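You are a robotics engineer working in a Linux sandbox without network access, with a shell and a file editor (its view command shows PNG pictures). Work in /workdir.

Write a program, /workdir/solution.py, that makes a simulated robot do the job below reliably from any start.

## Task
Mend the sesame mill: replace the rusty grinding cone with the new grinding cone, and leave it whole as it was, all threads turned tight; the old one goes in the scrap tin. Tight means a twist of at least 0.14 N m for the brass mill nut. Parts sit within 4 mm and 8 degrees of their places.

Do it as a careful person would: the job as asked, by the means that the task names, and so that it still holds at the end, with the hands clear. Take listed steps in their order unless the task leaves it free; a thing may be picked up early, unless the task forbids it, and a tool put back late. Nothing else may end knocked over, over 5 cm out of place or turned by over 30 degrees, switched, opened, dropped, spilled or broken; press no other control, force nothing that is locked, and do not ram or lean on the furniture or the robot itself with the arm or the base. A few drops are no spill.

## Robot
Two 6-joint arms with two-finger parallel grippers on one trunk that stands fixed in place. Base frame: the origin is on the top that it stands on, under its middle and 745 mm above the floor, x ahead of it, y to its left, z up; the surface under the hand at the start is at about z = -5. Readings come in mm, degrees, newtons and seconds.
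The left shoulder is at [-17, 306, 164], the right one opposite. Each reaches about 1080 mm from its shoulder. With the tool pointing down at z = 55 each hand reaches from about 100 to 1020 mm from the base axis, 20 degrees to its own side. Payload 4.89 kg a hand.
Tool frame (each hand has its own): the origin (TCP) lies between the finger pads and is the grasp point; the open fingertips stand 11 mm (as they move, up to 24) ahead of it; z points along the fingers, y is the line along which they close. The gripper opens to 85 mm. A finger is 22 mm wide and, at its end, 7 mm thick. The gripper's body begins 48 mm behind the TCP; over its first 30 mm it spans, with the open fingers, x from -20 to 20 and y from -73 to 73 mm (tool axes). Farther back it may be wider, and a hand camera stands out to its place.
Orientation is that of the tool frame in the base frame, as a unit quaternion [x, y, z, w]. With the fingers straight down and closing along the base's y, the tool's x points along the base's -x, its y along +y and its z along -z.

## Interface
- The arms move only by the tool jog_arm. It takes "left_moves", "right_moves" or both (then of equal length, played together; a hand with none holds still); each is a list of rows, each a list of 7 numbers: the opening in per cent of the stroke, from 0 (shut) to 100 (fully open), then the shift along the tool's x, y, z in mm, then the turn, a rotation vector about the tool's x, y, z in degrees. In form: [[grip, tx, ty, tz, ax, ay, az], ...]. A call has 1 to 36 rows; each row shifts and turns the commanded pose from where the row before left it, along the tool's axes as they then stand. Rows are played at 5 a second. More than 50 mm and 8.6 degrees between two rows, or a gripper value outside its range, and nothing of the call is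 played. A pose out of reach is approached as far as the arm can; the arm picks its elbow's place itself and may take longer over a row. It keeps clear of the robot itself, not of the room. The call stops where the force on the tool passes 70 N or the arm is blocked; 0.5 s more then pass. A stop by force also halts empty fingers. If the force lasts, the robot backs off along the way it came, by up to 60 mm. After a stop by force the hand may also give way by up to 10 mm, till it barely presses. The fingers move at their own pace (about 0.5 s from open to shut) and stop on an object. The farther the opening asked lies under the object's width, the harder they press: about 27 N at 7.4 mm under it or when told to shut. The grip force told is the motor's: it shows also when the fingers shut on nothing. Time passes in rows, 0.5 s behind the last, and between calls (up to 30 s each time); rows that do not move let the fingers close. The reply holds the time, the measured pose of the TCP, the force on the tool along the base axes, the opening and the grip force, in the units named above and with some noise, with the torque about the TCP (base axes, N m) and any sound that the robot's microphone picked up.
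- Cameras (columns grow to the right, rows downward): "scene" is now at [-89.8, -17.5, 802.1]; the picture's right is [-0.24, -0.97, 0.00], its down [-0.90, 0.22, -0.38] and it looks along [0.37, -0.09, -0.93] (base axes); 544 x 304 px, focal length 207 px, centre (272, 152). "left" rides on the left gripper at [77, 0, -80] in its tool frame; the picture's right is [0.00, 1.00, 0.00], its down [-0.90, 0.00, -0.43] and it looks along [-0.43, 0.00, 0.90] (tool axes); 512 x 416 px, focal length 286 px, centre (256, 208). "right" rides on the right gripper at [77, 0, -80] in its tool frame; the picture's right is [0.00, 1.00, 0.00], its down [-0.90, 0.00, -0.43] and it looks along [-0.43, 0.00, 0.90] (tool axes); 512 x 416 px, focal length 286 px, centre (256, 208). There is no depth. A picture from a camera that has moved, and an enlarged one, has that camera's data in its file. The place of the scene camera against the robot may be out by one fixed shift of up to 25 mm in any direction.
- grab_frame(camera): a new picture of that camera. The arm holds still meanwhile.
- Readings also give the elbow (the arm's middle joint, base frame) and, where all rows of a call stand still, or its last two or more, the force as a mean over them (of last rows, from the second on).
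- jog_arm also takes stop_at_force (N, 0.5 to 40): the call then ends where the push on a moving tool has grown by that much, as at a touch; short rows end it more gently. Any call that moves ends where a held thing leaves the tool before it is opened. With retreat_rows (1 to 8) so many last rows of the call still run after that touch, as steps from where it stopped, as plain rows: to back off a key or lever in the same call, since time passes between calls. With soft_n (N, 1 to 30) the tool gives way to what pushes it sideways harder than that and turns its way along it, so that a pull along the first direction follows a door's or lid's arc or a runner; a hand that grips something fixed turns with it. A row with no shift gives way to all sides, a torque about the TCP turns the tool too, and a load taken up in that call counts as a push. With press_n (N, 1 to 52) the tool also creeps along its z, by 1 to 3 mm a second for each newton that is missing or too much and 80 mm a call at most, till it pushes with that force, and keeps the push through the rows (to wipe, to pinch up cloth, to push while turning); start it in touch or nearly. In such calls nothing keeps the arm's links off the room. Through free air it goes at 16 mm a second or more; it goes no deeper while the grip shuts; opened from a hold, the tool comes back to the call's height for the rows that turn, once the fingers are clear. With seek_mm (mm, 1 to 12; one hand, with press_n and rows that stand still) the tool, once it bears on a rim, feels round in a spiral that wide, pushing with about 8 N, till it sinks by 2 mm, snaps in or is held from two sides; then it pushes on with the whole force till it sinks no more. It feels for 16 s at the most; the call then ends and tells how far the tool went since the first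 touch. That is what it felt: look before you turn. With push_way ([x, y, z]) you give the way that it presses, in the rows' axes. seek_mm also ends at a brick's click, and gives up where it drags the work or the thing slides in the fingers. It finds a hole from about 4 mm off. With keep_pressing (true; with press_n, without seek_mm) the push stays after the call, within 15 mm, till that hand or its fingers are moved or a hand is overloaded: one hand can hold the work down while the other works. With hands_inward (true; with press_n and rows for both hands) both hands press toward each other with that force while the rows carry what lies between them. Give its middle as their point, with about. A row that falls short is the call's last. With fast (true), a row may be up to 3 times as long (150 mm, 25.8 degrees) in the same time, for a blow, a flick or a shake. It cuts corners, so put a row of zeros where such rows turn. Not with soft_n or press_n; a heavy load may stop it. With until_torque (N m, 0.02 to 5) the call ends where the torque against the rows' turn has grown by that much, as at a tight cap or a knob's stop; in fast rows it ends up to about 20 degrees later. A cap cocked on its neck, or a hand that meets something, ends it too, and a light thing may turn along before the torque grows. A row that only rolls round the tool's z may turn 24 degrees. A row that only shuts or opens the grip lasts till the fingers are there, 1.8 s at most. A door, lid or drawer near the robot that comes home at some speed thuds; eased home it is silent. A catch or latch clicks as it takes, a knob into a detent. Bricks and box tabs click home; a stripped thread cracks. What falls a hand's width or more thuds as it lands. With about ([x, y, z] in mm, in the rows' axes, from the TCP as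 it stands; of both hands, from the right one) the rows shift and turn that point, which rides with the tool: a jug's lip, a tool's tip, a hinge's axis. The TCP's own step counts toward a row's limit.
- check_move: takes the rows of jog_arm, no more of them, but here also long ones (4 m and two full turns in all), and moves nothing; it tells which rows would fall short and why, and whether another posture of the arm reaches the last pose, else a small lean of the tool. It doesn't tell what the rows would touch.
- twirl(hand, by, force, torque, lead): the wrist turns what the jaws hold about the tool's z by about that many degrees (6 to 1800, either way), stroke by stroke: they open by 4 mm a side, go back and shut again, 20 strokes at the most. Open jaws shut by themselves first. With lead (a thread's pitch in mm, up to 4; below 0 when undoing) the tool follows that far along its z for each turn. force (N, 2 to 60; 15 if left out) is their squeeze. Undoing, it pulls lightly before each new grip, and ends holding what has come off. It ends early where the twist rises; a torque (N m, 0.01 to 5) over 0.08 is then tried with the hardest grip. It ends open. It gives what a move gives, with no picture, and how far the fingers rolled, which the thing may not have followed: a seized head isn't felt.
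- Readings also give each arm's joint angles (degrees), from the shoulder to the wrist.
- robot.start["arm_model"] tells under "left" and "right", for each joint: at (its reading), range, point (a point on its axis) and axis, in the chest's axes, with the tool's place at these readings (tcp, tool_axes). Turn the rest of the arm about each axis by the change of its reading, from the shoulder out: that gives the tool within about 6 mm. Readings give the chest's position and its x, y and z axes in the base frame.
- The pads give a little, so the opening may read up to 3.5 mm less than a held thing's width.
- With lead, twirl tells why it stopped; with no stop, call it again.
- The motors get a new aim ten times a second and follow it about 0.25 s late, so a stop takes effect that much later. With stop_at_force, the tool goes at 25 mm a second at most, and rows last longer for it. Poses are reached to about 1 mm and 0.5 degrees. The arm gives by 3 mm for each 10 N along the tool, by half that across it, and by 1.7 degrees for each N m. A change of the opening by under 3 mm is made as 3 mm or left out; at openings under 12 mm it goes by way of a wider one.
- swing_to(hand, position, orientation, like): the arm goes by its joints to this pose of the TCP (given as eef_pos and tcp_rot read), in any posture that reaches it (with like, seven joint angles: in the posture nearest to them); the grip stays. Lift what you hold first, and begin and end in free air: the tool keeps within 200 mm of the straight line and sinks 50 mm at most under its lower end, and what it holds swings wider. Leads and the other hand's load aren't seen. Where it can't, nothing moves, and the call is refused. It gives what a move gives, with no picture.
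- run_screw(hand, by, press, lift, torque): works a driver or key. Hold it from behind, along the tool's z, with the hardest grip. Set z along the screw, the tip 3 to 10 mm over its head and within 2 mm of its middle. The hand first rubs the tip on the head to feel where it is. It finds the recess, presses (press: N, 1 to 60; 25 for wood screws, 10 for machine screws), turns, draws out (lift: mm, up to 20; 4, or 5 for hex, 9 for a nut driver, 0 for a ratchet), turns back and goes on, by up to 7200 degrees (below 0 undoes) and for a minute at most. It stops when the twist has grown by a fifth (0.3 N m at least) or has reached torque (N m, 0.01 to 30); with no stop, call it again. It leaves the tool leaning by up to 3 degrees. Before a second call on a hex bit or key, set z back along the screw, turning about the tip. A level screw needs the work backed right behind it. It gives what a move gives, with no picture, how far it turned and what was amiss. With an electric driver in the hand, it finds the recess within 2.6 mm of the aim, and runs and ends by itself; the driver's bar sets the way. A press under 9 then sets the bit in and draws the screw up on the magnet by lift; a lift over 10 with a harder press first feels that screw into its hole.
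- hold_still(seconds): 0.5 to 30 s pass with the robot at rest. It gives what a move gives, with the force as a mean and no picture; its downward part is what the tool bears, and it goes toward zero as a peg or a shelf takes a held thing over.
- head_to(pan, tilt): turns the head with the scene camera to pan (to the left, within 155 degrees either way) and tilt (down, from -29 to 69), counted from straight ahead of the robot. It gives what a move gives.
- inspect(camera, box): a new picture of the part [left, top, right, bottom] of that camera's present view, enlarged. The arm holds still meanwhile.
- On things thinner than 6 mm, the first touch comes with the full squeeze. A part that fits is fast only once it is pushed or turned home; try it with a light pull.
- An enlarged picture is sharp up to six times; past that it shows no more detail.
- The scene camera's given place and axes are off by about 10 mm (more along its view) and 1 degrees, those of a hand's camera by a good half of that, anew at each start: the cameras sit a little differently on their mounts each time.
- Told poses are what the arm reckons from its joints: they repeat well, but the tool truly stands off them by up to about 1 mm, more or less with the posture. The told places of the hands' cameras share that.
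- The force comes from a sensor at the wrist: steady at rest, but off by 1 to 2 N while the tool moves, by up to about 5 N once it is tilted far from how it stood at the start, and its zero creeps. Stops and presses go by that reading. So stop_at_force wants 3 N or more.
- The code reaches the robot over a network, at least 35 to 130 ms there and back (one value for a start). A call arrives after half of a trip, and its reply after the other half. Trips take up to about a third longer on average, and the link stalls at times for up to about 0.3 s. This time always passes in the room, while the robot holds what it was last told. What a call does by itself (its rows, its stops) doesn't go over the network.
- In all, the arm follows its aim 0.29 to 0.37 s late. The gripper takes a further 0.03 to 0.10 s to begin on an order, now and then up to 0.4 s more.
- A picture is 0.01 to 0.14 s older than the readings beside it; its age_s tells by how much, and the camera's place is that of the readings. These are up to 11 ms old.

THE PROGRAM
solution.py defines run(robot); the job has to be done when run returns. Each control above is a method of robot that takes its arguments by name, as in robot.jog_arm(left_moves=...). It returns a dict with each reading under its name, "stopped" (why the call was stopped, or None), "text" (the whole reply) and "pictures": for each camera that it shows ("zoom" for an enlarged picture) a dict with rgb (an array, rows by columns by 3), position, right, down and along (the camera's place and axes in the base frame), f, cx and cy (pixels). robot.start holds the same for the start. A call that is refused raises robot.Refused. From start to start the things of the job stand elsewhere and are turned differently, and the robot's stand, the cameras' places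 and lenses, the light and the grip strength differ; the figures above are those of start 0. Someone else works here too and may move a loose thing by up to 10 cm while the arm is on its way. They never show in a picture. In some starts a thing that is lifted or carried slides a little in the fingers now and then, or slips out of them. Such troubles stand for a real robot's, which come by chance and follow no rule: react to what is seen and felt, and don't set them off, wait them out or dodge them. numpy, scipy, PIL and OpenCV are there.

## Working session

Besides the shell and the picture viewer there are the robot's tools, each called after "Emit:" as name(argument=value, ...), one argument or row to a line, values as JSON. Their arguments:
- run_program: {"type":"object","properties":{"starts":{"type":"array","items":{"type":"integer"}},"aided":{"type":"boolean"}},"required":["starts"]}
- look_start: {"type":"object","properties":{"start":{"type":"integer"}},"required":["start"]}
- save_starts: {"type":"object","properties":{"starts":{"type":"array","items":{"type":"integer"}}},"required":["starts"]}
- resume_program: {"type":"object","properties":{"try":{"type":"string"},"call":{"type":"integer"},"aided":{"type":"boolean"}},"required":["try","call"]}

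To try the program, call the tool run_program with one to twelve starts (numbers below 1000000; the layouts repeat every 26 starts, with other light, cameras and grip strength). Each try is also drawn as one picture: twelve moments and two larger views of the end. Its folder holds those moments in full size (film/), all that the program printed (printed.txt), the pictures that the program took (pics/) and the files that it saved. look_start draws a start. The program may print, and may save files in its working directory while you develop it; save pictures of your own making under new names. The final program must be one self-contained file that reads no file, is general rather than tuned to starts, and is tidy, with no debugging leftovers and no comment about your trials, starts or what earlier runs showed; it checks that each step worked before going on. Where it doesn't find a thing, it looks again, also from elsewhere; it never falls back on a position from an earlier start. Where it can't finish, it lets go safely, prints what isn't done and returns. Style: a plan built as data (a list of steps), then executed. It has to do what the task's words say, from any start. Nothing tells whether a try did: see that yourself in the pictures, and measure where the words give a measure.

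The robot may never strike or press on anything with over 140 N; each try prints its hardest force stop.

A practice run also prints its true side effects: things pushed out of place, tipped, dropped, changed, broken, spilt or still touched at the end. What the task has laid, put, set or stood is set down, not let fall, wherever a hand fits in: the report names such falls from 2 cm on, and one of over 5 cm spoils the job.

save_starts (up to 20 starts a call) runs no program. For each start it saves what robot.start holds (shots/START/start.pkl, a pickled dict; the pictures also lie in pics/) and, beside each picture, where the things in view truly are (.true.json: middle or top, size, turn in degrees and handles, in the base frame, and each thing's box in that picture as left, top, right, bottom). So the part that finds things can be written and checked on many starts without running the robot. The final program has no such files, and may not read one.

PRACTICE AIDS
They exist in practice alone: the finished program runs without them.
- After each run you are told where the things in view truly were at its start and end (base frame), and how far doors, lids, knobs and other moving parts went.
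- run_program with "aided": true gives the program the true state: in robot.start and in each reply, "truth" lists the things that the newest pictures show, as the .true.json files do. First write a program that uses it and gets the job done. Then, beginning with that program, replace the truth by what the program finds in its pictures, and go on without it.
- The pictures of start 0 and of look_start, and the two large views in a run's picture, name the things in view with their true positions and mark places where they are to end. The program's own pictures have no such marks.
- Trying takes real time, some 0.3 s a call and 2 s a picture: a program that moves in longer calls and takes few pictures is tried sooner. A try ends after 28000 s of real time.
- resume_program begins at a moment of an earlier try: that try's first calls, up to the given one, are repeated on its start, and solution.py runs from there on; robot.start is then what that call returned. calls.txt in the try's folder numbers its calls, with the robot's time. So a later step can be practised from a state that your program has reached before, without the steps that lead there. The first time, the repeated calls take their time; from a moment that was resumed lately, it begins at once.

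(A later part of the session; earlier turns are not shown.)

```bash
cd /workdir; ls; ls dev; wc src/*; cat /tmp/kin.log | tail -50
```

```text
build.py
dev
pics
runs
shots
solution.py
src
start0
base.py
bm.py
cache.py
drops.py
dv.py
e1.py
e2.py
e3.py
e4.py
e5.py
e6.py
e7.py
ed.py
feat.py
gap.py
holds.py
inject.py
inject2.py
kin.py
lg.sh
moved.py
rp.py
shot.py
slips.py
trace.py
tri.py
why.py
why2.py
yaws.py
  160   721  5904 src/a_geom.py
  134   957  7566 src/b_models.py
  287  1784 14803 src/c_view.py
  178  1232  9115 src/d_arm.py
  199   997  9464 src/e_world.py
  146   867  6888 src/f_move.py
  264  1526 12587 src/g_look.py
  553  2828 22608 src/h_steps.py
 1921 10912 88935 total
(13, 114) 308s cpu137 <nut[ 290 -200] r2> Lnu180/0 Lnu180/0 Lnu180/0 Lnu180/0 Lnu180/0 Lnu180/0 Lnu180/0 Lnu180/0 Lnu180/0 Lnu180/0 Lnu180/0 Lnu180/0 Lnu180/0 Lnu180/0 Lnu180/0 Lnu180/0 Lnu180/0 Lnu180/0 Lnu180/0 Lnu180/0 ['Not done: unscrew the nut and lay it aside; l', 'Setback: the left arm cannot get out of the w', 'Setback: the nut is not yet as it should be o']
(15, 116) 226s cpu32 Rnu0/0 <cra[ 385 -130] r3> Rcr135/45 Rcr60/60 Rru15/15 
(19, 120) 247s cpu32 Rnu0/0 <cra[295 -25] r3> Rcr135/45 Rcr60/60 Rru15/15 Rcr15/15 
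(20, 121) 227s cpu27 Rnu0/0 <cra[ 345 -205] r3> Rcr120/30 Rcr45/45 
(12, 113) 284s cpu32 Rnu0/0 <cra[  5 205] r3> Rcr165/2 Rcr120/30 Rcr90/0 Rcr60/60 Rcr15/15 
(24, 324) 221s cpu28 Lnu0/0 <rus[ 385 -300] r2> Lru60/60 
(25, 325) 199s cpu25 <nut[ 325 -205] r1> Lnu60/60 
(29, 329) 451s cpu70 Lnu0/0 Lru15/15 <cra[ 40 145] r3> Lcr135/45 Lcr120/30 Lcr120/30 Lcr120/30 Lcr120/30 Lcr120/30 Lcr120/30 Lcr120/30 Lcr120/30 Lcr120/30 Lcr120/30 Lcr120/30 Lcr120/30 Lcr120/30 Lcr120/30 Lcr120/30 Lcr120/30 Lcr120/30 Lcr120/30 Lcr120/30 ['Not done: fit the crank; set the nut on the s', 'Setback: the crank is not yet as it should be', 'Setback: the hand has no room to take the cra']
(33, 333) 201s cpu25 Rnu0/0 <cra[ 370 -140] r1> Rcr45/45 Rru15/15 
(38, 338) 228s cpu27 Rnu0/0 <new[ 175 -275] r0> Rne30/30 
(39, 339) 228s cpu30 <nut[350 -80] r2> Lnu120/30 Lnu45/45 
(40, 340) 192s cpu23 <nut[320  70] r0> Rru15/15 
(41, 341) 195s cpu22 Rnu0/0 Rru15/15 <nut[300 -75] r0> 
(42, 342) 240s cpu23 Lnu0/0 <cra[ 35 185] r1> Lcr90/0 Lcr60/60 
(43, 343) 243s cpu27 <new[ 340 -180] r2> Lne105/5 Lne60/60 
(46, 346) 216s cpu22 Rnu0/0 <new[ 340 -180] r4> Rne45/45 
(48, 348) 236s cpu31 Rnu0/0 <cra[ 305 -240] r1> Rcr105/15 Rcr60/60 Rne15/15 
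(52, 352) 223s cpu25 Lnu0/0 <cra[ 85 115] r0> Lcr15/15 Lne15/15 
(1, 301) 199s cpu24 Lnu0/0 <cra[ 185 -285] r0> 
(2, 302) 189s cpu21 Lnu0/0 <cra[ 275 -200] r0> 
(3, 303) 197s cpu23 Lnu0/0 <rus[ 15 150] r0> Lru15/15 
(4, 304) 349s cpu44 Lnu0/0 <cra[ 245 -230] r3> Lcr165/2 Lcr135/45 Lcr90/0 Lcr90/0 Rcr90/0 Rcr60/60 ['Setback: the crank is not yet as it should be']
(5, 305) 233s cpu28 Lnu0/0 <cra[ 395 -300] r2> Lcr90/0 Lcr60/60 Lcr15/15 
(6, 306) 172s cpu17 Lnu0/0 <cra[ 335 -200] r1> Lcr60/30 ['Not done: fit the crank; set the nut on the s', 'Setback: the hand has no room to set the cran']
(7, 307) 214s cpu27 Rnu0/0 Rru15/15 <nut[240 -30] r1> Rnu60/60 
(8, 308) 219s cpu25 Lnu0/0 <new[390  15] r3> Lne45/45 
(9, 309) 216s cpu26 Lnu0/0 <new[ 345 -240] r4> Lne45/45 
(10, 310) 196s cpu27 <nut[260  65] r0> Lcr15/15 
(11, 311) 191s cpu23 Rnu0/0 <rus[ 290 -190] r0> Rru15/15 
(12, 312) 249s cpu32 <nut[175 -20] r2> Rnu120/30 Rnu60/60 
```

```bash
cd /workdir; cat src/a_geom.py src/b_models.py src/c_view.py
```

```text
from collections import namedtuple
from contextlib import suppress
from functools import lru_cache
from itertools import product

import cv2
import numpy as np
from scipy import ndimage
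from scipy.optimize import least_squares
from scipy.spatial import ConvexHull
from scipy.spatial.distance import cdist
from scipy.spatial.transform import Rotation


# ---------------------------------------------------------------- poses (4 x 4, mm, degrees)

def shift(x=0.0, y=0.0, z=0.0):
    pose = np.eye(4)
    pose[:3, 3] = x, y, z
    return pose


def turn(x=0.0, y=0.0, z=0.0):
    pose = np.eye(4)
    pose[:3, :3] = cv2.Rodrigues(np.radians([float(x), float(y), float(z)]))[0]
    return pose


def inv(pose):
    return np.linalg.inv(pose)


def apply(pose, points):
    return np.asarray(points, float) @ pose[:3, :3].T + pose[:3, 3]


def rotvec(pose):
    return Rotation.from_matrix(pose[:3, :3]).as_rotvec(degrees=True)


def yaw_of(pose):
    return np.degrees(np.arctan2(pose[1, 0], pose[0, 0]))


def tilt_of(pose):
    return np.degrees(np.arccos(np.clip(pose[2, 2], -1, 1)))


def wrap(angle, period=360.0):
    return (angle + period / 2) % period - period / 2


def norm(vectors):
    return np.linalg.norm(vectors, axis=-1)


def apart(a, b):
    return norm(a[:3, 3] - b[:3, 3])


# ---------------------------------------------------------------- shapes

def ring(radius, z, sides=32, x=0.0):
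    angle = np.arange(sides) * 2 * np.pi / sides
    return np.c_[x + radius * np.cos(angle), radius * np.sin(angle), np.full(sides, z)]


def lathe(*profile, sides=32, x=0.0):
    return np.vstack([ring(radius, z, sides, x) for radius, z in profile])


def oblong(half_x, half_y, z):
    return np.array([[half_x, half_y, z], [-half_x, half_y, z], [-half_x, -half_y, z], [half_x, -half_y, z]], float)


def rounded(half_x, half_y, radius, *heights):
    return np.vstack([corner + ring(radius, 0, 12) for z in heights
                      for corner in oblong(half_x - radius, half_y - radius, z)])


def block(xs, ys, zs):
    return np.array([[x, y, z] for x in xs for y in ys for z in zs], float)


class Shape:
    """Convex solids plus outlines drawn on them; tells which edges a camera would see.

    marks are (closed outline, normal of its face); screens hide edges but show none;
    paint lists (colour, surface points of that colour), of which the share tint can be counted on to show.
    """

    def __init__(self, solids=(), marks=(), screens=(), paint=(), tint=0.4, spacing=1.5):
        self.paint, self.tint, self.planes, edges = paint, tint, [], []
        for index, corners in enumerate([*solids, *screens]):
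            hull = ConvexHull(corners)
            self.planes.append(np.unique(hull.equations.round(5), axis=0))
            if index < len(solids):
                edges += self._hull_edges(hull)
        for outline, normal in marks:
            edges += [(a, b, normal, normal, True) for a, b in zip(outline, np.roll(outline, 1, axis=0))]
        rows = []
        for a, b, left, right, sharp in edges:
            count = max(1, round(norm(b - a) / spacing))
            rows += [[*(a + (b - a) * (k + 0.5) / count), *(b - a) / norm(b - a), *left, *right, sharp]
                     for k in range(count)]
        rows = np.reshape(rows, (-1, 13))
        self.points, self.tangents, self.left, self.right = np.split(rows[:, :12], 4, axis=1)
        self.sharp = rows[:, 12] > 0
        self.corners = np.vstack([*solids, *screens])
        self.middle, self.size = (self.corners.min(0) + self.corners.max(0)) / 2, np.ptp(self.corners, axis=0)
        self.grain = max(min(self.size.min() / 24, 3.0), (self.size.max() - 200) / 25)

    @staticmethod
    def _hull_edges(hull):
        edges = []
        for face, neighbours in enumerate(hull.neighbors):
            for k, other in enumerate(neighbours):
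                left, right = hull.equations[face, :3], hull.equations[other, :3]
                if other > face and left @ right < 0.9999:
                    a, b = hull.points[np.delete(hull.simplices[face], k)]
                    edges.append((a, b, left, right, left @ right < 0.7))
        return edges

    def hides(self, points, eye, margin=-0.2):
        hidden = np.zeros(len(points), bool)
        for planes in self.planes:
            near = points @ planes[:, :3].T + planes[:, 3] - margin
            far = planes[:, :3] @ eye + planes[:, 3] - margin
            cut = near / (near - far + 1e-12)
            enter = np.where(near > 0, np.where(far > 0, 2.0, cut), 0.0).max(1)
            leave = np.where((near <= 0) & (far > 0), cut, 1.0).min(1)
            hidden |= enter < leave
        return hidden

    def distance(self, points):
        return np.min([(points @ planes[:, :3].T + planes[:, 3]).max(-1) for planes in self.planes], axis=0)

    def edges_seen(self, eye):
        sight = eye - self.points
        left, right = (sight * self.left).sum(1) > 0, (sight * self.right).sum(1) > 0
        index = np.flatnonzero((left != right) | (self.sharp & left))
        index = index[~self.hides(self.points[index], eye)]
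        return self.points[index], self.tangents[index]


class Balls:
    """Balls, given as rows of (x, y, z, radius), that like a Shape can be in the way of a look or a move."""

    def __init__(self, *clusters):
        rows = np.vstack([cluster.reshape(-1, 4) for cluster in clusters])
        self.centres, self.radii = rows[:, :3], rows[:, 3]

    def hides(self, points, eye, margin=0.0):
        sights, offsets = points - eye, self.centres - eye
        lengths = norm(sights)[:, None]
        along = sights @ offsets.T / lengths
        return ((along > 0) & (along < lengths) & (norm(offsets) ** 2 - along ** 2 < (self.radii + margin) ** 2)).any(1)

    def distance(self, points):
        return (cdist(points.reshape(-1, 3), self.centres) - self.radii).min(1).reshape(points.shape[:-1])
from a_geom import *

# ---------------------------------------------------------------- the things of the job
# Each has its origin under its axis, z up as it sits in the mill; the crank points along x.

BOARD_TOP, HOPPER_TOP, SPINDLE_TOP = 17.3, 142.0, 198.6
NUT_TRAVEL = 7.3
SAG = 4.5
TIN_FLOOR = 4.0
UPRIGHT = np.eye(4)


class Kind:
    """How a thing looks, the room it takes, and the ways it can rest: (tipping, period of its look in yaw)."""

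    def __init__(self, shape, bulk, rests):
        self.shape, self.bulk, self.rests = shape, Shape(screens=bulk), rests

    def distance(self, points):
        return self.bulk.distance(points)

    def lowest(self, pose):
        return apply(pose, self.shape.corners)[:, 2].min()

    def laid(self, attitude, spot, level):
        """The pose in which it rests on that level with its middle over the spot."""
        middle = apply(attitude, self.shape.middle)
        return shift(spot[0] - middle[0], spot[1] - middle[1], level - self.lowest(attitude)) @ attitude

    def resting(self, eye, spot, level, step, anchor=None):
        """All poses in which it rests on that level with the anchor, or else its middle, in line with eye and spot."""
        poses = [self.laid(turn(z=yaw) @ tipping, spot, level)
                 for tipping, period in self.rests for yaw in np.arange(0, period, step)]
        anchors = [apply(pose, self.shape.middle if anchor is None else anchor) for pose in poses]
        return [shift(*(eye + (spot - eye) * (point - eye)[2] / (spot - eye)[2] - point)) @ pose
                for pose, point in zip(poses, anchors)]


class MillKind(Kind):
    """The mill's body, whose hopper is hollow round the spindle."""

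    hollow = Shape(screens=[lathe((27, 114), (80, 171), sides=24)])

    def distance(self, points):
        return np.maximum(self.bulk.distance(points), np.minimum(-self.hollow.distance(points), norm(points[..., :2]) - 5))


Waist = namedtuple('Waist', 'x z width sides slants')


class PartKind(Kind):
    """A part of the mill: it fits every symmetry degrees, at the height seat, after sliding on by entry.

    It stands in the first of its rests and lies in the second. The fingers take it at one of its waists, best
    at the first, turned by any of the angles in sides and leaning from its axis by any of those in slants.
    """

    def __init__(self, shape, bulk, rests, waists, symmetry, seat, entry):
        super().__init__(shape, bulk, rests)
        self.waists, self.symmetry, self.seat, self.entry = waists, symmetry, seat, entry
        self.waist, self.width = waists[0].z, waists[0].width
        self.yaws = [yaw for yaw in range(-42, 43, 6) if abs(yaw) <= rests[0][1] / 2]

    def tumbled(self, point, anchor, most_tilt):
        """Poses of all attitudes up to that tilt, with the anchor at a point."""
        return [shift(*point) @ turn(z=heading) @ turn(y=tilt) @ turn(z=roll) @ inv(shift(*anchor))
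                for tilt in range(20, most_tilt + 1, 20) for heading in np.arange(0, 360, 20 / np.sin(np.radians(tilt)))
                for roll in range(0, self.rests[0][1], 24)]


def cone_kind(colour):
    shape = Shape([lathe((16.5, 0), (24, 30), (13, 34)), lathe((13, 34), (13, 85)),
                   block((-8.75, 8.75), (-8.75, 8.75), (85, 100))],
                  marks=[(ring(5.9, 100), (0, 0, 1)), (ring(5.9, 0), (0, 0, -1))],
                  paint=[(colour, np.vstack([lathe((19, 10), (22, 22), (18.5, 32), (13, 48), (13, 63), (13, 78), sides=8),
                                             ring(8.75, 93, 4), oblong(7, 7, 100)]))])
    bulk = [lathe((17, 0), (25, 30), (13, 35), sides=12), lathe((13.5, 34), (13.5, 85), sides=12),
            block((-8.5, 8.5), (-8.5, 8.5), (85, 99))]
    rests = [(UPRIGHT, 90), *((turn(y=tilt) @ turn(z=roll), 360) for tilt, roll in product((99.5, 72), (22.5, -22.5)))]
    flats = np.arange(22.5, 360, 45)
    waists = [Waist(0, 72, 24, flats, range(0, 166, 15)), Waist(0, 27, 47, flats, range(90, 151, 15))]
    return PartKind(shape, bulk, rests, waists, symmetry=90, seat=83.0, entry=115.6)


def leaflet_kind():
    face = shift(y=-95, z=2) @ turn(x=62)
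    sheet = apply(face, block((-210, 210), (0, 297), (-0.5, 0)))

    def printed(spots):
        return apply(face, [(u, v, 0) for u, v in spots])

    drawings = [[(76, 15), (187, 15), (187, 113), (76, 113)], [(-181, 168), (-128, 138), (-88, 165)],
                [(-55, 41), (8, 10), (56, 39)]]
    paint = [('brown', printed(product((85, 178), (25, 103)))),
             ('brown', printed([(-155, 165), (-132, 155), (-108, 165), (-132, 185), (-28, 38), (5, 26), (32, 38), (0, 60)])),
             ('paper', printed([*product((-190, -75, 62), (65, 95, 140, 200)), (-25, 145), (60, 283), (180, 283), (190, 190)]))]
    shape = Shape([sheet], [(printed(drawing), face[:3, 2]) for drawing in drawings], paint=paint, tint=0.85, spacing=8)
    return Kind(shape, [np.vstack([sheet, oblong(210, 97, 0)]) * (1.05, 1, 1)], [(UPRIGHT, 360)])


SPINDLE = Shape(screens=[lathe((4.5, 183), (4.5, SPINDLE_TOP), sides=8)])
MILL = MillKind(
    Shape([block((-84.7, 84.7), (-74.6, 74.6), (0, BOARD_TOP)), lathe((51.7, BOARD_TOP), (51.7, 24.4)),
           lathe((32.6, 113.5), (57.1, 139.7), (55.8, HOPPER_TOP), sides=96)],
          screens=[lathe((32.6, 75), (32.6, 113.5), sides=12), lathe((26, 24), (26, 75), sides=8),
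                   lathe((18, 139), (23, 201), sides=8)],
          paint=[('brown', np.vstack([oblong(75, 65, 17.5), oblong(75, 25, 17.5), oblong(30, 65, 17.5)]))], spacing=4),
    [block((-85, 85), (-75, 75), (0, 18)), lathe((55, 18), (59, 142), sides=12), lathe((6, 140), (6, 199), sides=8)],
    [(UPRIGHT, 180)])
TIN = Kind(
    Shape([rounded(74.6, 59.6, 10, 0, 30)], paint=[('blue', np.vstack([oblong(55, 40, 30), oblong(20, 15, 30)]))],
          spacing=4),
    [block((-75, 75), (y, y + 4), (0, 30)) for y in (-60, 56)] + [block((x, x + 4), (-60, 60), (0, 30)) for x in (-75, 71)],
    [(UPRIGHT, 180)])
NUT = PartKind(
    Shape([lathe((15.05, 5), (15.05, 16), sides=48), lathe((8, 0), (8, 5))],
          marks=[(ring(4.35, 16, 24), (0, 0, 1)), (ring(4.35, 0, 24), (0, 0, -1))],
          paint=[('brass', np.vstack([ring(10, 16, 8), ring(15, 10, 8), ring(11.5, 5, 8)]))]),
    [lathe((15.5, 0), (15.5, 16), sides=12)],
    [(UPRIGHT, 1), (turn(y=90), 360), (turn(y=180), 1)],
    [Waist(0, 10.5, 30, range(0, 360, 30), range(0, 181, 15))], symmetry=30, seat=184.0, entry=7.3)
CRANK = PartKind(
    Shape([block((-15.9, 15.9), (-15.9, 15.9), (0, 14.8)), block((15.9, 98), (-6.8, 6.8), (0.5, 5.9)),
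           lathe((7, 5.9), (11.3, 30), (11.7, 40), (10, 44), sides=16, x=88)],
          marks=[(oblong(9.35, 9.35, 14.8), (0, 0, 1)), (oblong(9.35, 9.35, 0), (0, 0, -1))],
          paint=[('brass', np.vstack([ring(6, 44, 4, 88), ring(11.3, 30, 6, 88)])),
                 ('black', np.vstack([oblong(12.5, 12.5, 14.8), oblong(12.5, 12.5, 0), block((30, 45, 60), (0,), (0.5, 5.9))]))]),
    [block((-16, 16), (-16, 16), (0, 15)), block((16, 98), (-7, 7), (0, 6)), lathe((12, 6), (12, 44), sides=8, x=88)],
    [(UPRIGHT, 360), (turn(y=3.3) @ turn(x=90), 360), (turn(y=3.3) @ turn(x=-90), 360), (turn(y=197.3), 360)],
    [Waist(0, 7.5, 32, (0, 180), (0, 15, 30, 165, 180)), Waist(88, 34, 23, (90, 270), range(15, 136, 15)),
     Waist(88, 34, 23, range(45, 360, 90), (30, 45, 60))],
    symmetry=360, seat=168.5, entry=14.5)
KINDS = {'mill': MILL, 'scrap tin': TIN, 'leaflet': leaflet_kind(), 'nut': NUT, 'crank': CRANK,
         'rusty cone': cone_kind('brown'), 'new cone': cone_kind('steel')}
from b_models import *

# ---------------------------------------------------------------- pictures and edge fitting


def told_pose(picture):
    pose = shift(*picture['position'])
    pose[:3, :3] = Rotation.from_matrix(np.c_[picture['right'], picture['down'], picture['along']]).as_matrix()
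    return pose


class Camera:
    """A camera's lens, its told place on its carrier, and the error of that place as far as it is known."""

    def __init__(self, name, picture, carrier=shift):
        self.name, self.carrier, self.size = name, carrier, np.array(picture['rgb'].shape[1::-1])
        self.f, self.centre = picture['f'], np.array([picture['cx'], picture['cy']])
        self.mount, self.error = inv(carrier()) @ told_pose(picture), np.eye(4)
        self.calibrated = False

    @property
    def pose(self):
        return self.carrier() @ self.mount @ self.error

    def box(self, points, margin):
        """The part of the picture that shows the points with a margin in mm, enlarged six times at most."""
        local = apply(inv(self.pose), points)
        scales = self.f / np.maximum(local[:, 2:], 30.0)
        pixels = local[:, :2] * scales + self.centre
        low, high = np.clip([(pixels - margin * scales).min(0), (pixels + margin * scales).max(0)], 0, self.size)
        extent = self.size * max(*(high - low) / self.size, 1 / 6)
        corner = np.clip((low + high - extent) / 2, 0, self.size - extent)
        return np.r_[corner, corner + extent]


class View:
    """One picture with its camera's pose; screens are the (shape, pose) pairs known to be in the way."""

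    def __init__(self, picture, camera, screens=()):
        self.rgb, self.told = np.asarray(picture['rgb']), told_pose(picture)
        self.f, self.centre = picture['f'], np.array([picture['cx'], picture['cy']]) - 0.5
        self.camera, self.screens = camera, list(screens)
        self.smooth = cv2.GaussianBlur(self.rgb.astype(np.float32), (0, 0), 1.0)
        level = cv2.GaussianBlur(self.smooth.mean(2), (0, 0), 8)[..., None] + 40
        self.slopes = [cv2.Sobel(self.smooth, -1, 1 - k, k) / (8 * level) for k in (0, 1)]
        self.hues = name_colours(self.smooth)
        self._maps = {}

    @property
    def pose(self):
        return self.told @ self.camera.error

    @property
    def eye(self):
        return self.pose[:3, 3]

    def pixels(self, points, pose=None):
        local = apply(inv(self.pose if pose is None else pose), points)
        return local[..., :2] / np.maximum(local[..., 2:], 1.0) * self.f + self.centre

    def scale(self, point):
        return self.f / max(apply(inv(self.pose), point)[2], 1.0)

    def on_plane(self, pixels, z):
        flat = (np.asarray(pixels, float) - self.centre) / self.f
        rays = np.concatenate([flat, np.ones_like(flat[..., :1])], -1) @ self.pose[:3, :3].T
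        return self.eye + rays * (z - self.eye[2]) / np.minimum(rays[..., 2:], -1e-3)

    def shows(self, pixels, border=3):
        return ((pixels >= border) & (pixels < np.array(self.rgb.shape[1::-1]) - border)).all(-1)

    def unscreened(self, points, margin=1.0):
        free = self.shows(self.pixels(points))
        for shape, pose in self.screens:
            free[free] = ~shape.hides(apply(inv(pose), points[free]), apply(inv(pose), self.eye), margin)
        return free

    def outline(self, shape, pose, camera_pose=None):
        """Visible edge points of a shape: in its own frame, in pixels, and their normals in the picture."""
        camera_pose = self.pose if camera_pose is None else camera_pose
        points, tangents = shape.edges_seen(apply(inv(pose), camera_pose[:3, 3]))
        free = self.unscreened(apply(pose, points))
        points, tangents = points[free], tangents[free]
        pixels = self.pixels(apply(pose, points), camera_pose)
        along = self.pixels(apply(pose, points + 0.1 * tangents), camera_pose) - pixels
        normals = along[:, ::-1] * (1, -1) / (norm(along)[:, None] + 1e-9)
        inside = self.shows(pixels)
        return points[inside], pixels[inside], normals[inside]

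    def edge_strength(self, pixels, normals):
        slope_x, slope_y = (sample(slope, pixels) for slope in self.slopes)
        return across(slope_x, slope_y, normals[..., :1], normals[..., 1:])

    def maps(self, shrink):
        """At a reduced size: how edge-like the picture is in eight directions, and how like each named colour."""
        if shrink not in self._maps:
            maps = {name: likeness[::shrink, ::shrink] for name, likeness in self.hues.items()}
            for way in range(8):
                angle = way * np.pi / 8
                strength = clarity(across(*self.slopes, float(np.cos(angle)), float(np.sin(angle))))
                strength = cv2.dilate(strength, np.ones((shrink | 1, shrink | 1), np.uint8))
                maps[way] = cv2.GaussianBlur(strength, (0, 0), 0.6 * shrink)[::shrink, ::shrink]
            self._maps[shrink] = maps
        return self._maps[shrink]

    def painted(self, shape, pose):
        """The pixels at which each of a shape's colours should show."""
        for name, points in shape.paint:
            points = apply(pose, points[~shape.hides(points, apply(inv(pose), self.eye), -0.6)])
            points = points[self.unscreened(points)]
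            if len(points):
                yield name, self.pixels(points)


def ramp(values, zero, one):
    return np.clip((values - zero) / (one - zero), 0, 1)


def name_colours(rgb):
    red, green, blue = np.moveaxis(np.log(rgb + 8), -1, 0)
    warm, yellow, light = red - green, green - blue, rgb.max(-1)
    pale = (abs(warm) < 0.1) & (light > 110) & (yellow > 0.03) & (yellow < 0.35)
    beige = float(np.percentile(yellow[pale], 70)) if pale.sum() > 500 else 0.15
    neutral = ramp(abs(warm), 0.22, 0.12)
    return {
        'table': neutral * ramp(abs(yellow - beige), 0.16, 0.09) * ramp(light, 70, 100),
        'steel': neutral * ramp(beige - yellow, 0.02, 0.08) * ramp(yellow, -0.25, -0.15) * ramp(light, 50, 90),
        'paper': neutral * ramp(light, 80, 130),
        'black': ramp(abs(warm), 0.4, 0.25) * ramp(light, 150, 90) * ramp(yellow, -0.35, -0.22),
        'brass': ramp(yellow - beige, 0.03, 0.3) * ramp(warm - 0.6 * yellow, 0.15, 0.0),
        'brown': ramp(warm, 0.12, 0.3) * ramp(warm - 0.5 * yellow, -0.05, 0.1),
        'blue': ramp(yellow, -0.16, -0.26) * ramp(warm, -0.15, -0.3),
    }


def sample(image, pixels):
    if not pixels.size:
        return np.zeros(pixels.shape[:2] + image.shape[2:], np.float32)
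    return cv2.remap(image, pixels.astype(np.float32), None, cv2.INTER_LINEAR, borderMode=cv2.BORDER_REPLICATE)


def across(slope_x, slope_y, normal_x, normal_y):
    over, along = slope_x * normal_x + slope_y * normal_y, slope_y * normal_x - slope_x * normal_y
    return np.maximum(np.sqrt(np.einsum('...k,...k', over, over)) - np.sqrt(np.einsum('...k,...k', along, along)), 0)


def clarity(strength):
    return strength ** 2 / (strength ** 2 + 0.03 ** 2)


def nearest_edges(view, pixels, normals, reach):
    """For each outline point, the best edge within reach pixels along its normal, and how clear it is."""
    steps = np.arange(-np.ceil(reach) - 1, np.ceil(reach) + 2)
    strength = view.edge_strength(pixels[:, None] + steps[:, None] * normals[:, None], normals[:, None])
    before, here, after = strength[:, :-2], strength[:, 1:-1], strength[:, 2:]
    merit = ((here >= before) & (here > after)) * clarity(here) * np.exp(-0.8 * (steps[1:-1] / reach) ** 2)
    best = np.arange(len(pixels)), merit.argmax(1)
    fraction = (before - after)[best] / (2 * (before - 2 * here + after)[best] - 1e-9)
    offsets = steps[1:-1][best[1]] + np.clip(fraction, -0.5, 0.5)
    return pixels + offsets[:, None] * normals, (merit[best] > 0) * clarity(here[best])


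def fit_edges(layout, spread, reaches):
    """Finds the parameters, zero give or take spread, that lay the model edges on the pictures' edges.

    layout(parameters) lists (view, camera pose, shape, shape pose); reaches are search widths in mm.
    """
    spread = np.asarray(spread, float)
    found = np.zeros(len(spread))
    for reach in reaches:
        matches = []
        for view, camera_pose, shape, pose in layout(found):
            points, pixels, normals = view.outline(shape, pose, camera_pose)
            width = max(reach * view.scale(apply(pose, shape.middle)), 1.5)
            matches.append((points, normals / (0.3 * width), *nearest_edges(view, pixels, normals, width)))

        def misses(parameters):
            return np.concatenate([((view.pixels(apply(pose, points), camera_pose) - targets) * normals).sum(1)
                                   for (view, camera_pose, _, pose), (points, normals, targets, _)
                                   in zip(layout(parameters), matches)])

        clear = np.concatenate([match[3] for match in matches])
        miss = misses(found)
        slope = np.array([(misses(found + 0.01 * unit) - miss) / 0.01 for unit in np.eye(len(found))]).T
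        step = np.zeros(len(found))
        for _ in range(6):
            weighted = slope.T * clear / (1 + (miss + slope @ step) ** 2) ** 1.5
            step = -np.linalg.solve(weighted @ slope + np.diag(spread ** -2), weighted @ miss + found / spread ** 2)
        found += step
    return found


def exposure(view, shape, pose):
    """1 where enough of a shape is in view to judge it, falling to 0 where it is nearly hidden."""
    points, _ = shape.edges_seen(apply(inv(pose), view.eye))
    return float(ramp(view.unscreened(apply(pose, points)).sum() / (len(points) + 1), 0.15, 0.55))


def agreement(view, shape, pose):
    """How well the picture bears out a shape's visible edges and colours, from 0 to 1."""
    _, pixels, normals = view.outline(shape, pose)
    if len(pixels) < 12:
        return 0.0
    scale = view.scale(apply(pose, shape.middle))
    width = max(0.3 * scale, 1.0)
    targets, clear = nearest_edges(view, pixels, normals, width)
    overlap = ramp(cdist(pixels, pixels), 1.5 * scale, 0).sum(1)
    edges = np.average(clear * np.exp(-0.5 * (norm(targets - pixels) / width) ** 2), weights=1 / overlap)
    colours = [sample(view.hues[name], spots[None]).mean() for name, spots in view.painted(shape, pose)]
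    tinted = ramp(np.mean(colours or [0.4]), shape.tint - 0.35, shape.tint)
    return float(edges * (0.4 + 0.6 * tinted)) * exposure(view, shape, pose)


def nudged(pose, parameters, pivot, axes):
    """The pose shifted along and turned about the given axes, through a point in its own frame."""
    frame = shift(*apply(pose, pivot))
    frame[:3, :3] = axes[:3, :3]
    return frame @ shift(*parameters[:3]) @ turn(*parameters[3:6]) @ inv(frame) @ pose


def refine(view, shape, pose, spread, axes, reaches):
    found = fit_edges(lambda p: [(view, view.pose, shape, nudged(pose, p, shape.middle, axes))], spread, reaches)
    pose = nudged(pose, found, shape.middle, axes)
    return pose, agreement(view, shape, pose)


def search(view, shape, poses, radius, grain=1.0):
    """Slides each pose level by up to radius mm to where its edges and colours match best; best first."""
    shrink = max(1, round(grain * view.scale(apply(poses[0], shape.middle))))
    spans = [int(np.clip(radius * view.scale(apply(pose, shape.middle)) / shrink, 1, 150)) for pose in poses]
    rim = max(spans)
    maps = {key: np.pad(layer, rim + 1) for key, layer in view.maps(shrink).items()}

    def slide(keys, pixels, span):
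        cells = np.rint(pixels / shrink).astype(int) + rim + 1
        return sum(maps[key][v - span:v + span + 1, u - span:u + span + 1] for key, (u, v) in zip(keys, cells)) / len(cells)

    results = []
    for pose, span in zip(poses, spans):
        _, pixels, normals = view.outline(shape, pose)
        if len(pixels) < 12:
            continue
        stride = len(pixels) // 120 + 1
        ways = np.rint(np.arctan2(normals[::stride, 1], normals[::stride, 0]) * 8 / np.pi).astype(int) % 8
        score = slide(ways, pixels[::stride], span) * exposure(view, shape, pose)
        colours = [slide([name] * len(spots), spots, span) for name, spots in view.painted(shape, pose)]
        score *= 0.25 + 0.75 * np.mean(colours or [0.3], axis=0)
        row, column = np.unravel_index(score.argmax(), score.shape)
        middle = apply(pose, shape.middle)
        moved = view.on_plane(view.pixels(middle) + (np.array([column, row]) - span) * shrink, middle[2])
        results.append((shift(*(moved - middle)) @ pose, float(score.max())))
    return sorted(results, key=lambda result: -result[1])


def match(view, shape, poses, radius, spread, axes=np.eye(4)):
    """The best fitting pose near any of the given ones, with its agreement: a coarse search, then fine ones."""
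    grain = float(np.clip(min(radius / 10, 2 * shape.grain), 0.8, max(3.0, shape.grain)))
    rough = [pose for pose, _ in search(view, shape, poses, radius, grain)[:3]]
    if not rough:
        return poses[0], 0.0
    fits = [refine(view, shape, pose, spread, axes, np.geomspace(2.5 * grain, 0.4, 7)) for pose in rough]
    for fine, reach in ((0.6, 1.5), (0.6, 1.5), (0.3, 0.6)):
        yaws = np.linspace(-1, 1, 15 // len(rough)) * spread[5] / len(rough) if fine > 0.5 else [0]
        near = [nudged(pose, (0, 0, 0, 0, 0, yaw), shape.middle, axes) for pose in rough for yaw in yaws]
        fits += [refine(view, shape, pose, spread, axes, np.geomspace(reach, 0.4, 5))
                 for pose, _ in search(view, shape, near, 3 + grain, fine)[:2]]
        best = max(fits, key=lambda fit: fit[1])
        rough = best[:1]
    return best


def sightings(view, kind, table, likelihood):
    """Rough poses, with scores, in which a kind of thing may rest on the table, at patches of its first colour."""
    shape = kind.shape
    colour, points = shape.paint[0]
    extent = np.ptp(points, axis=0).max()
    width = extent * view.scale(view.on_plane(view.camera.size / 2, table))
    blob = (cv2.GaussianBlur(view.hues[colour], (0, 0), max(1.0, 0.25 * width))
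            - cv2.GaussianBlur(view.hues[colour], (0, 0), max(3.0, 0.7 * width)))
    rows, columns = np.nonzero((blob == ndimage.maximum_filter(blob, int(width) | 5)) & (blob > 0.04))
    spots = view.on_plane(np.c_[columns, rows], table + points[:, 2].min())
    weights = view.unscreened(spots, -10) * likelihood(spots) * blob[rows, columns]
    found = []
    for spot in spots[np.argsort(-weights)[:min(8, np.count_nonzero(weights))]]:
        rough = search(view, shape, kind.resting(view.eye, spot, table, 12, points.mean(0)), 20 + 0.5 * extent, shape.grain)[:3]
        found += search(view, shape, [pose for pose, _ in rough], shape.grain, shape.grain)[:1] if rough else []
    return [(pose, score * float(likelihood(apply(pose, shape.middle)))) for pose, score in found]
```

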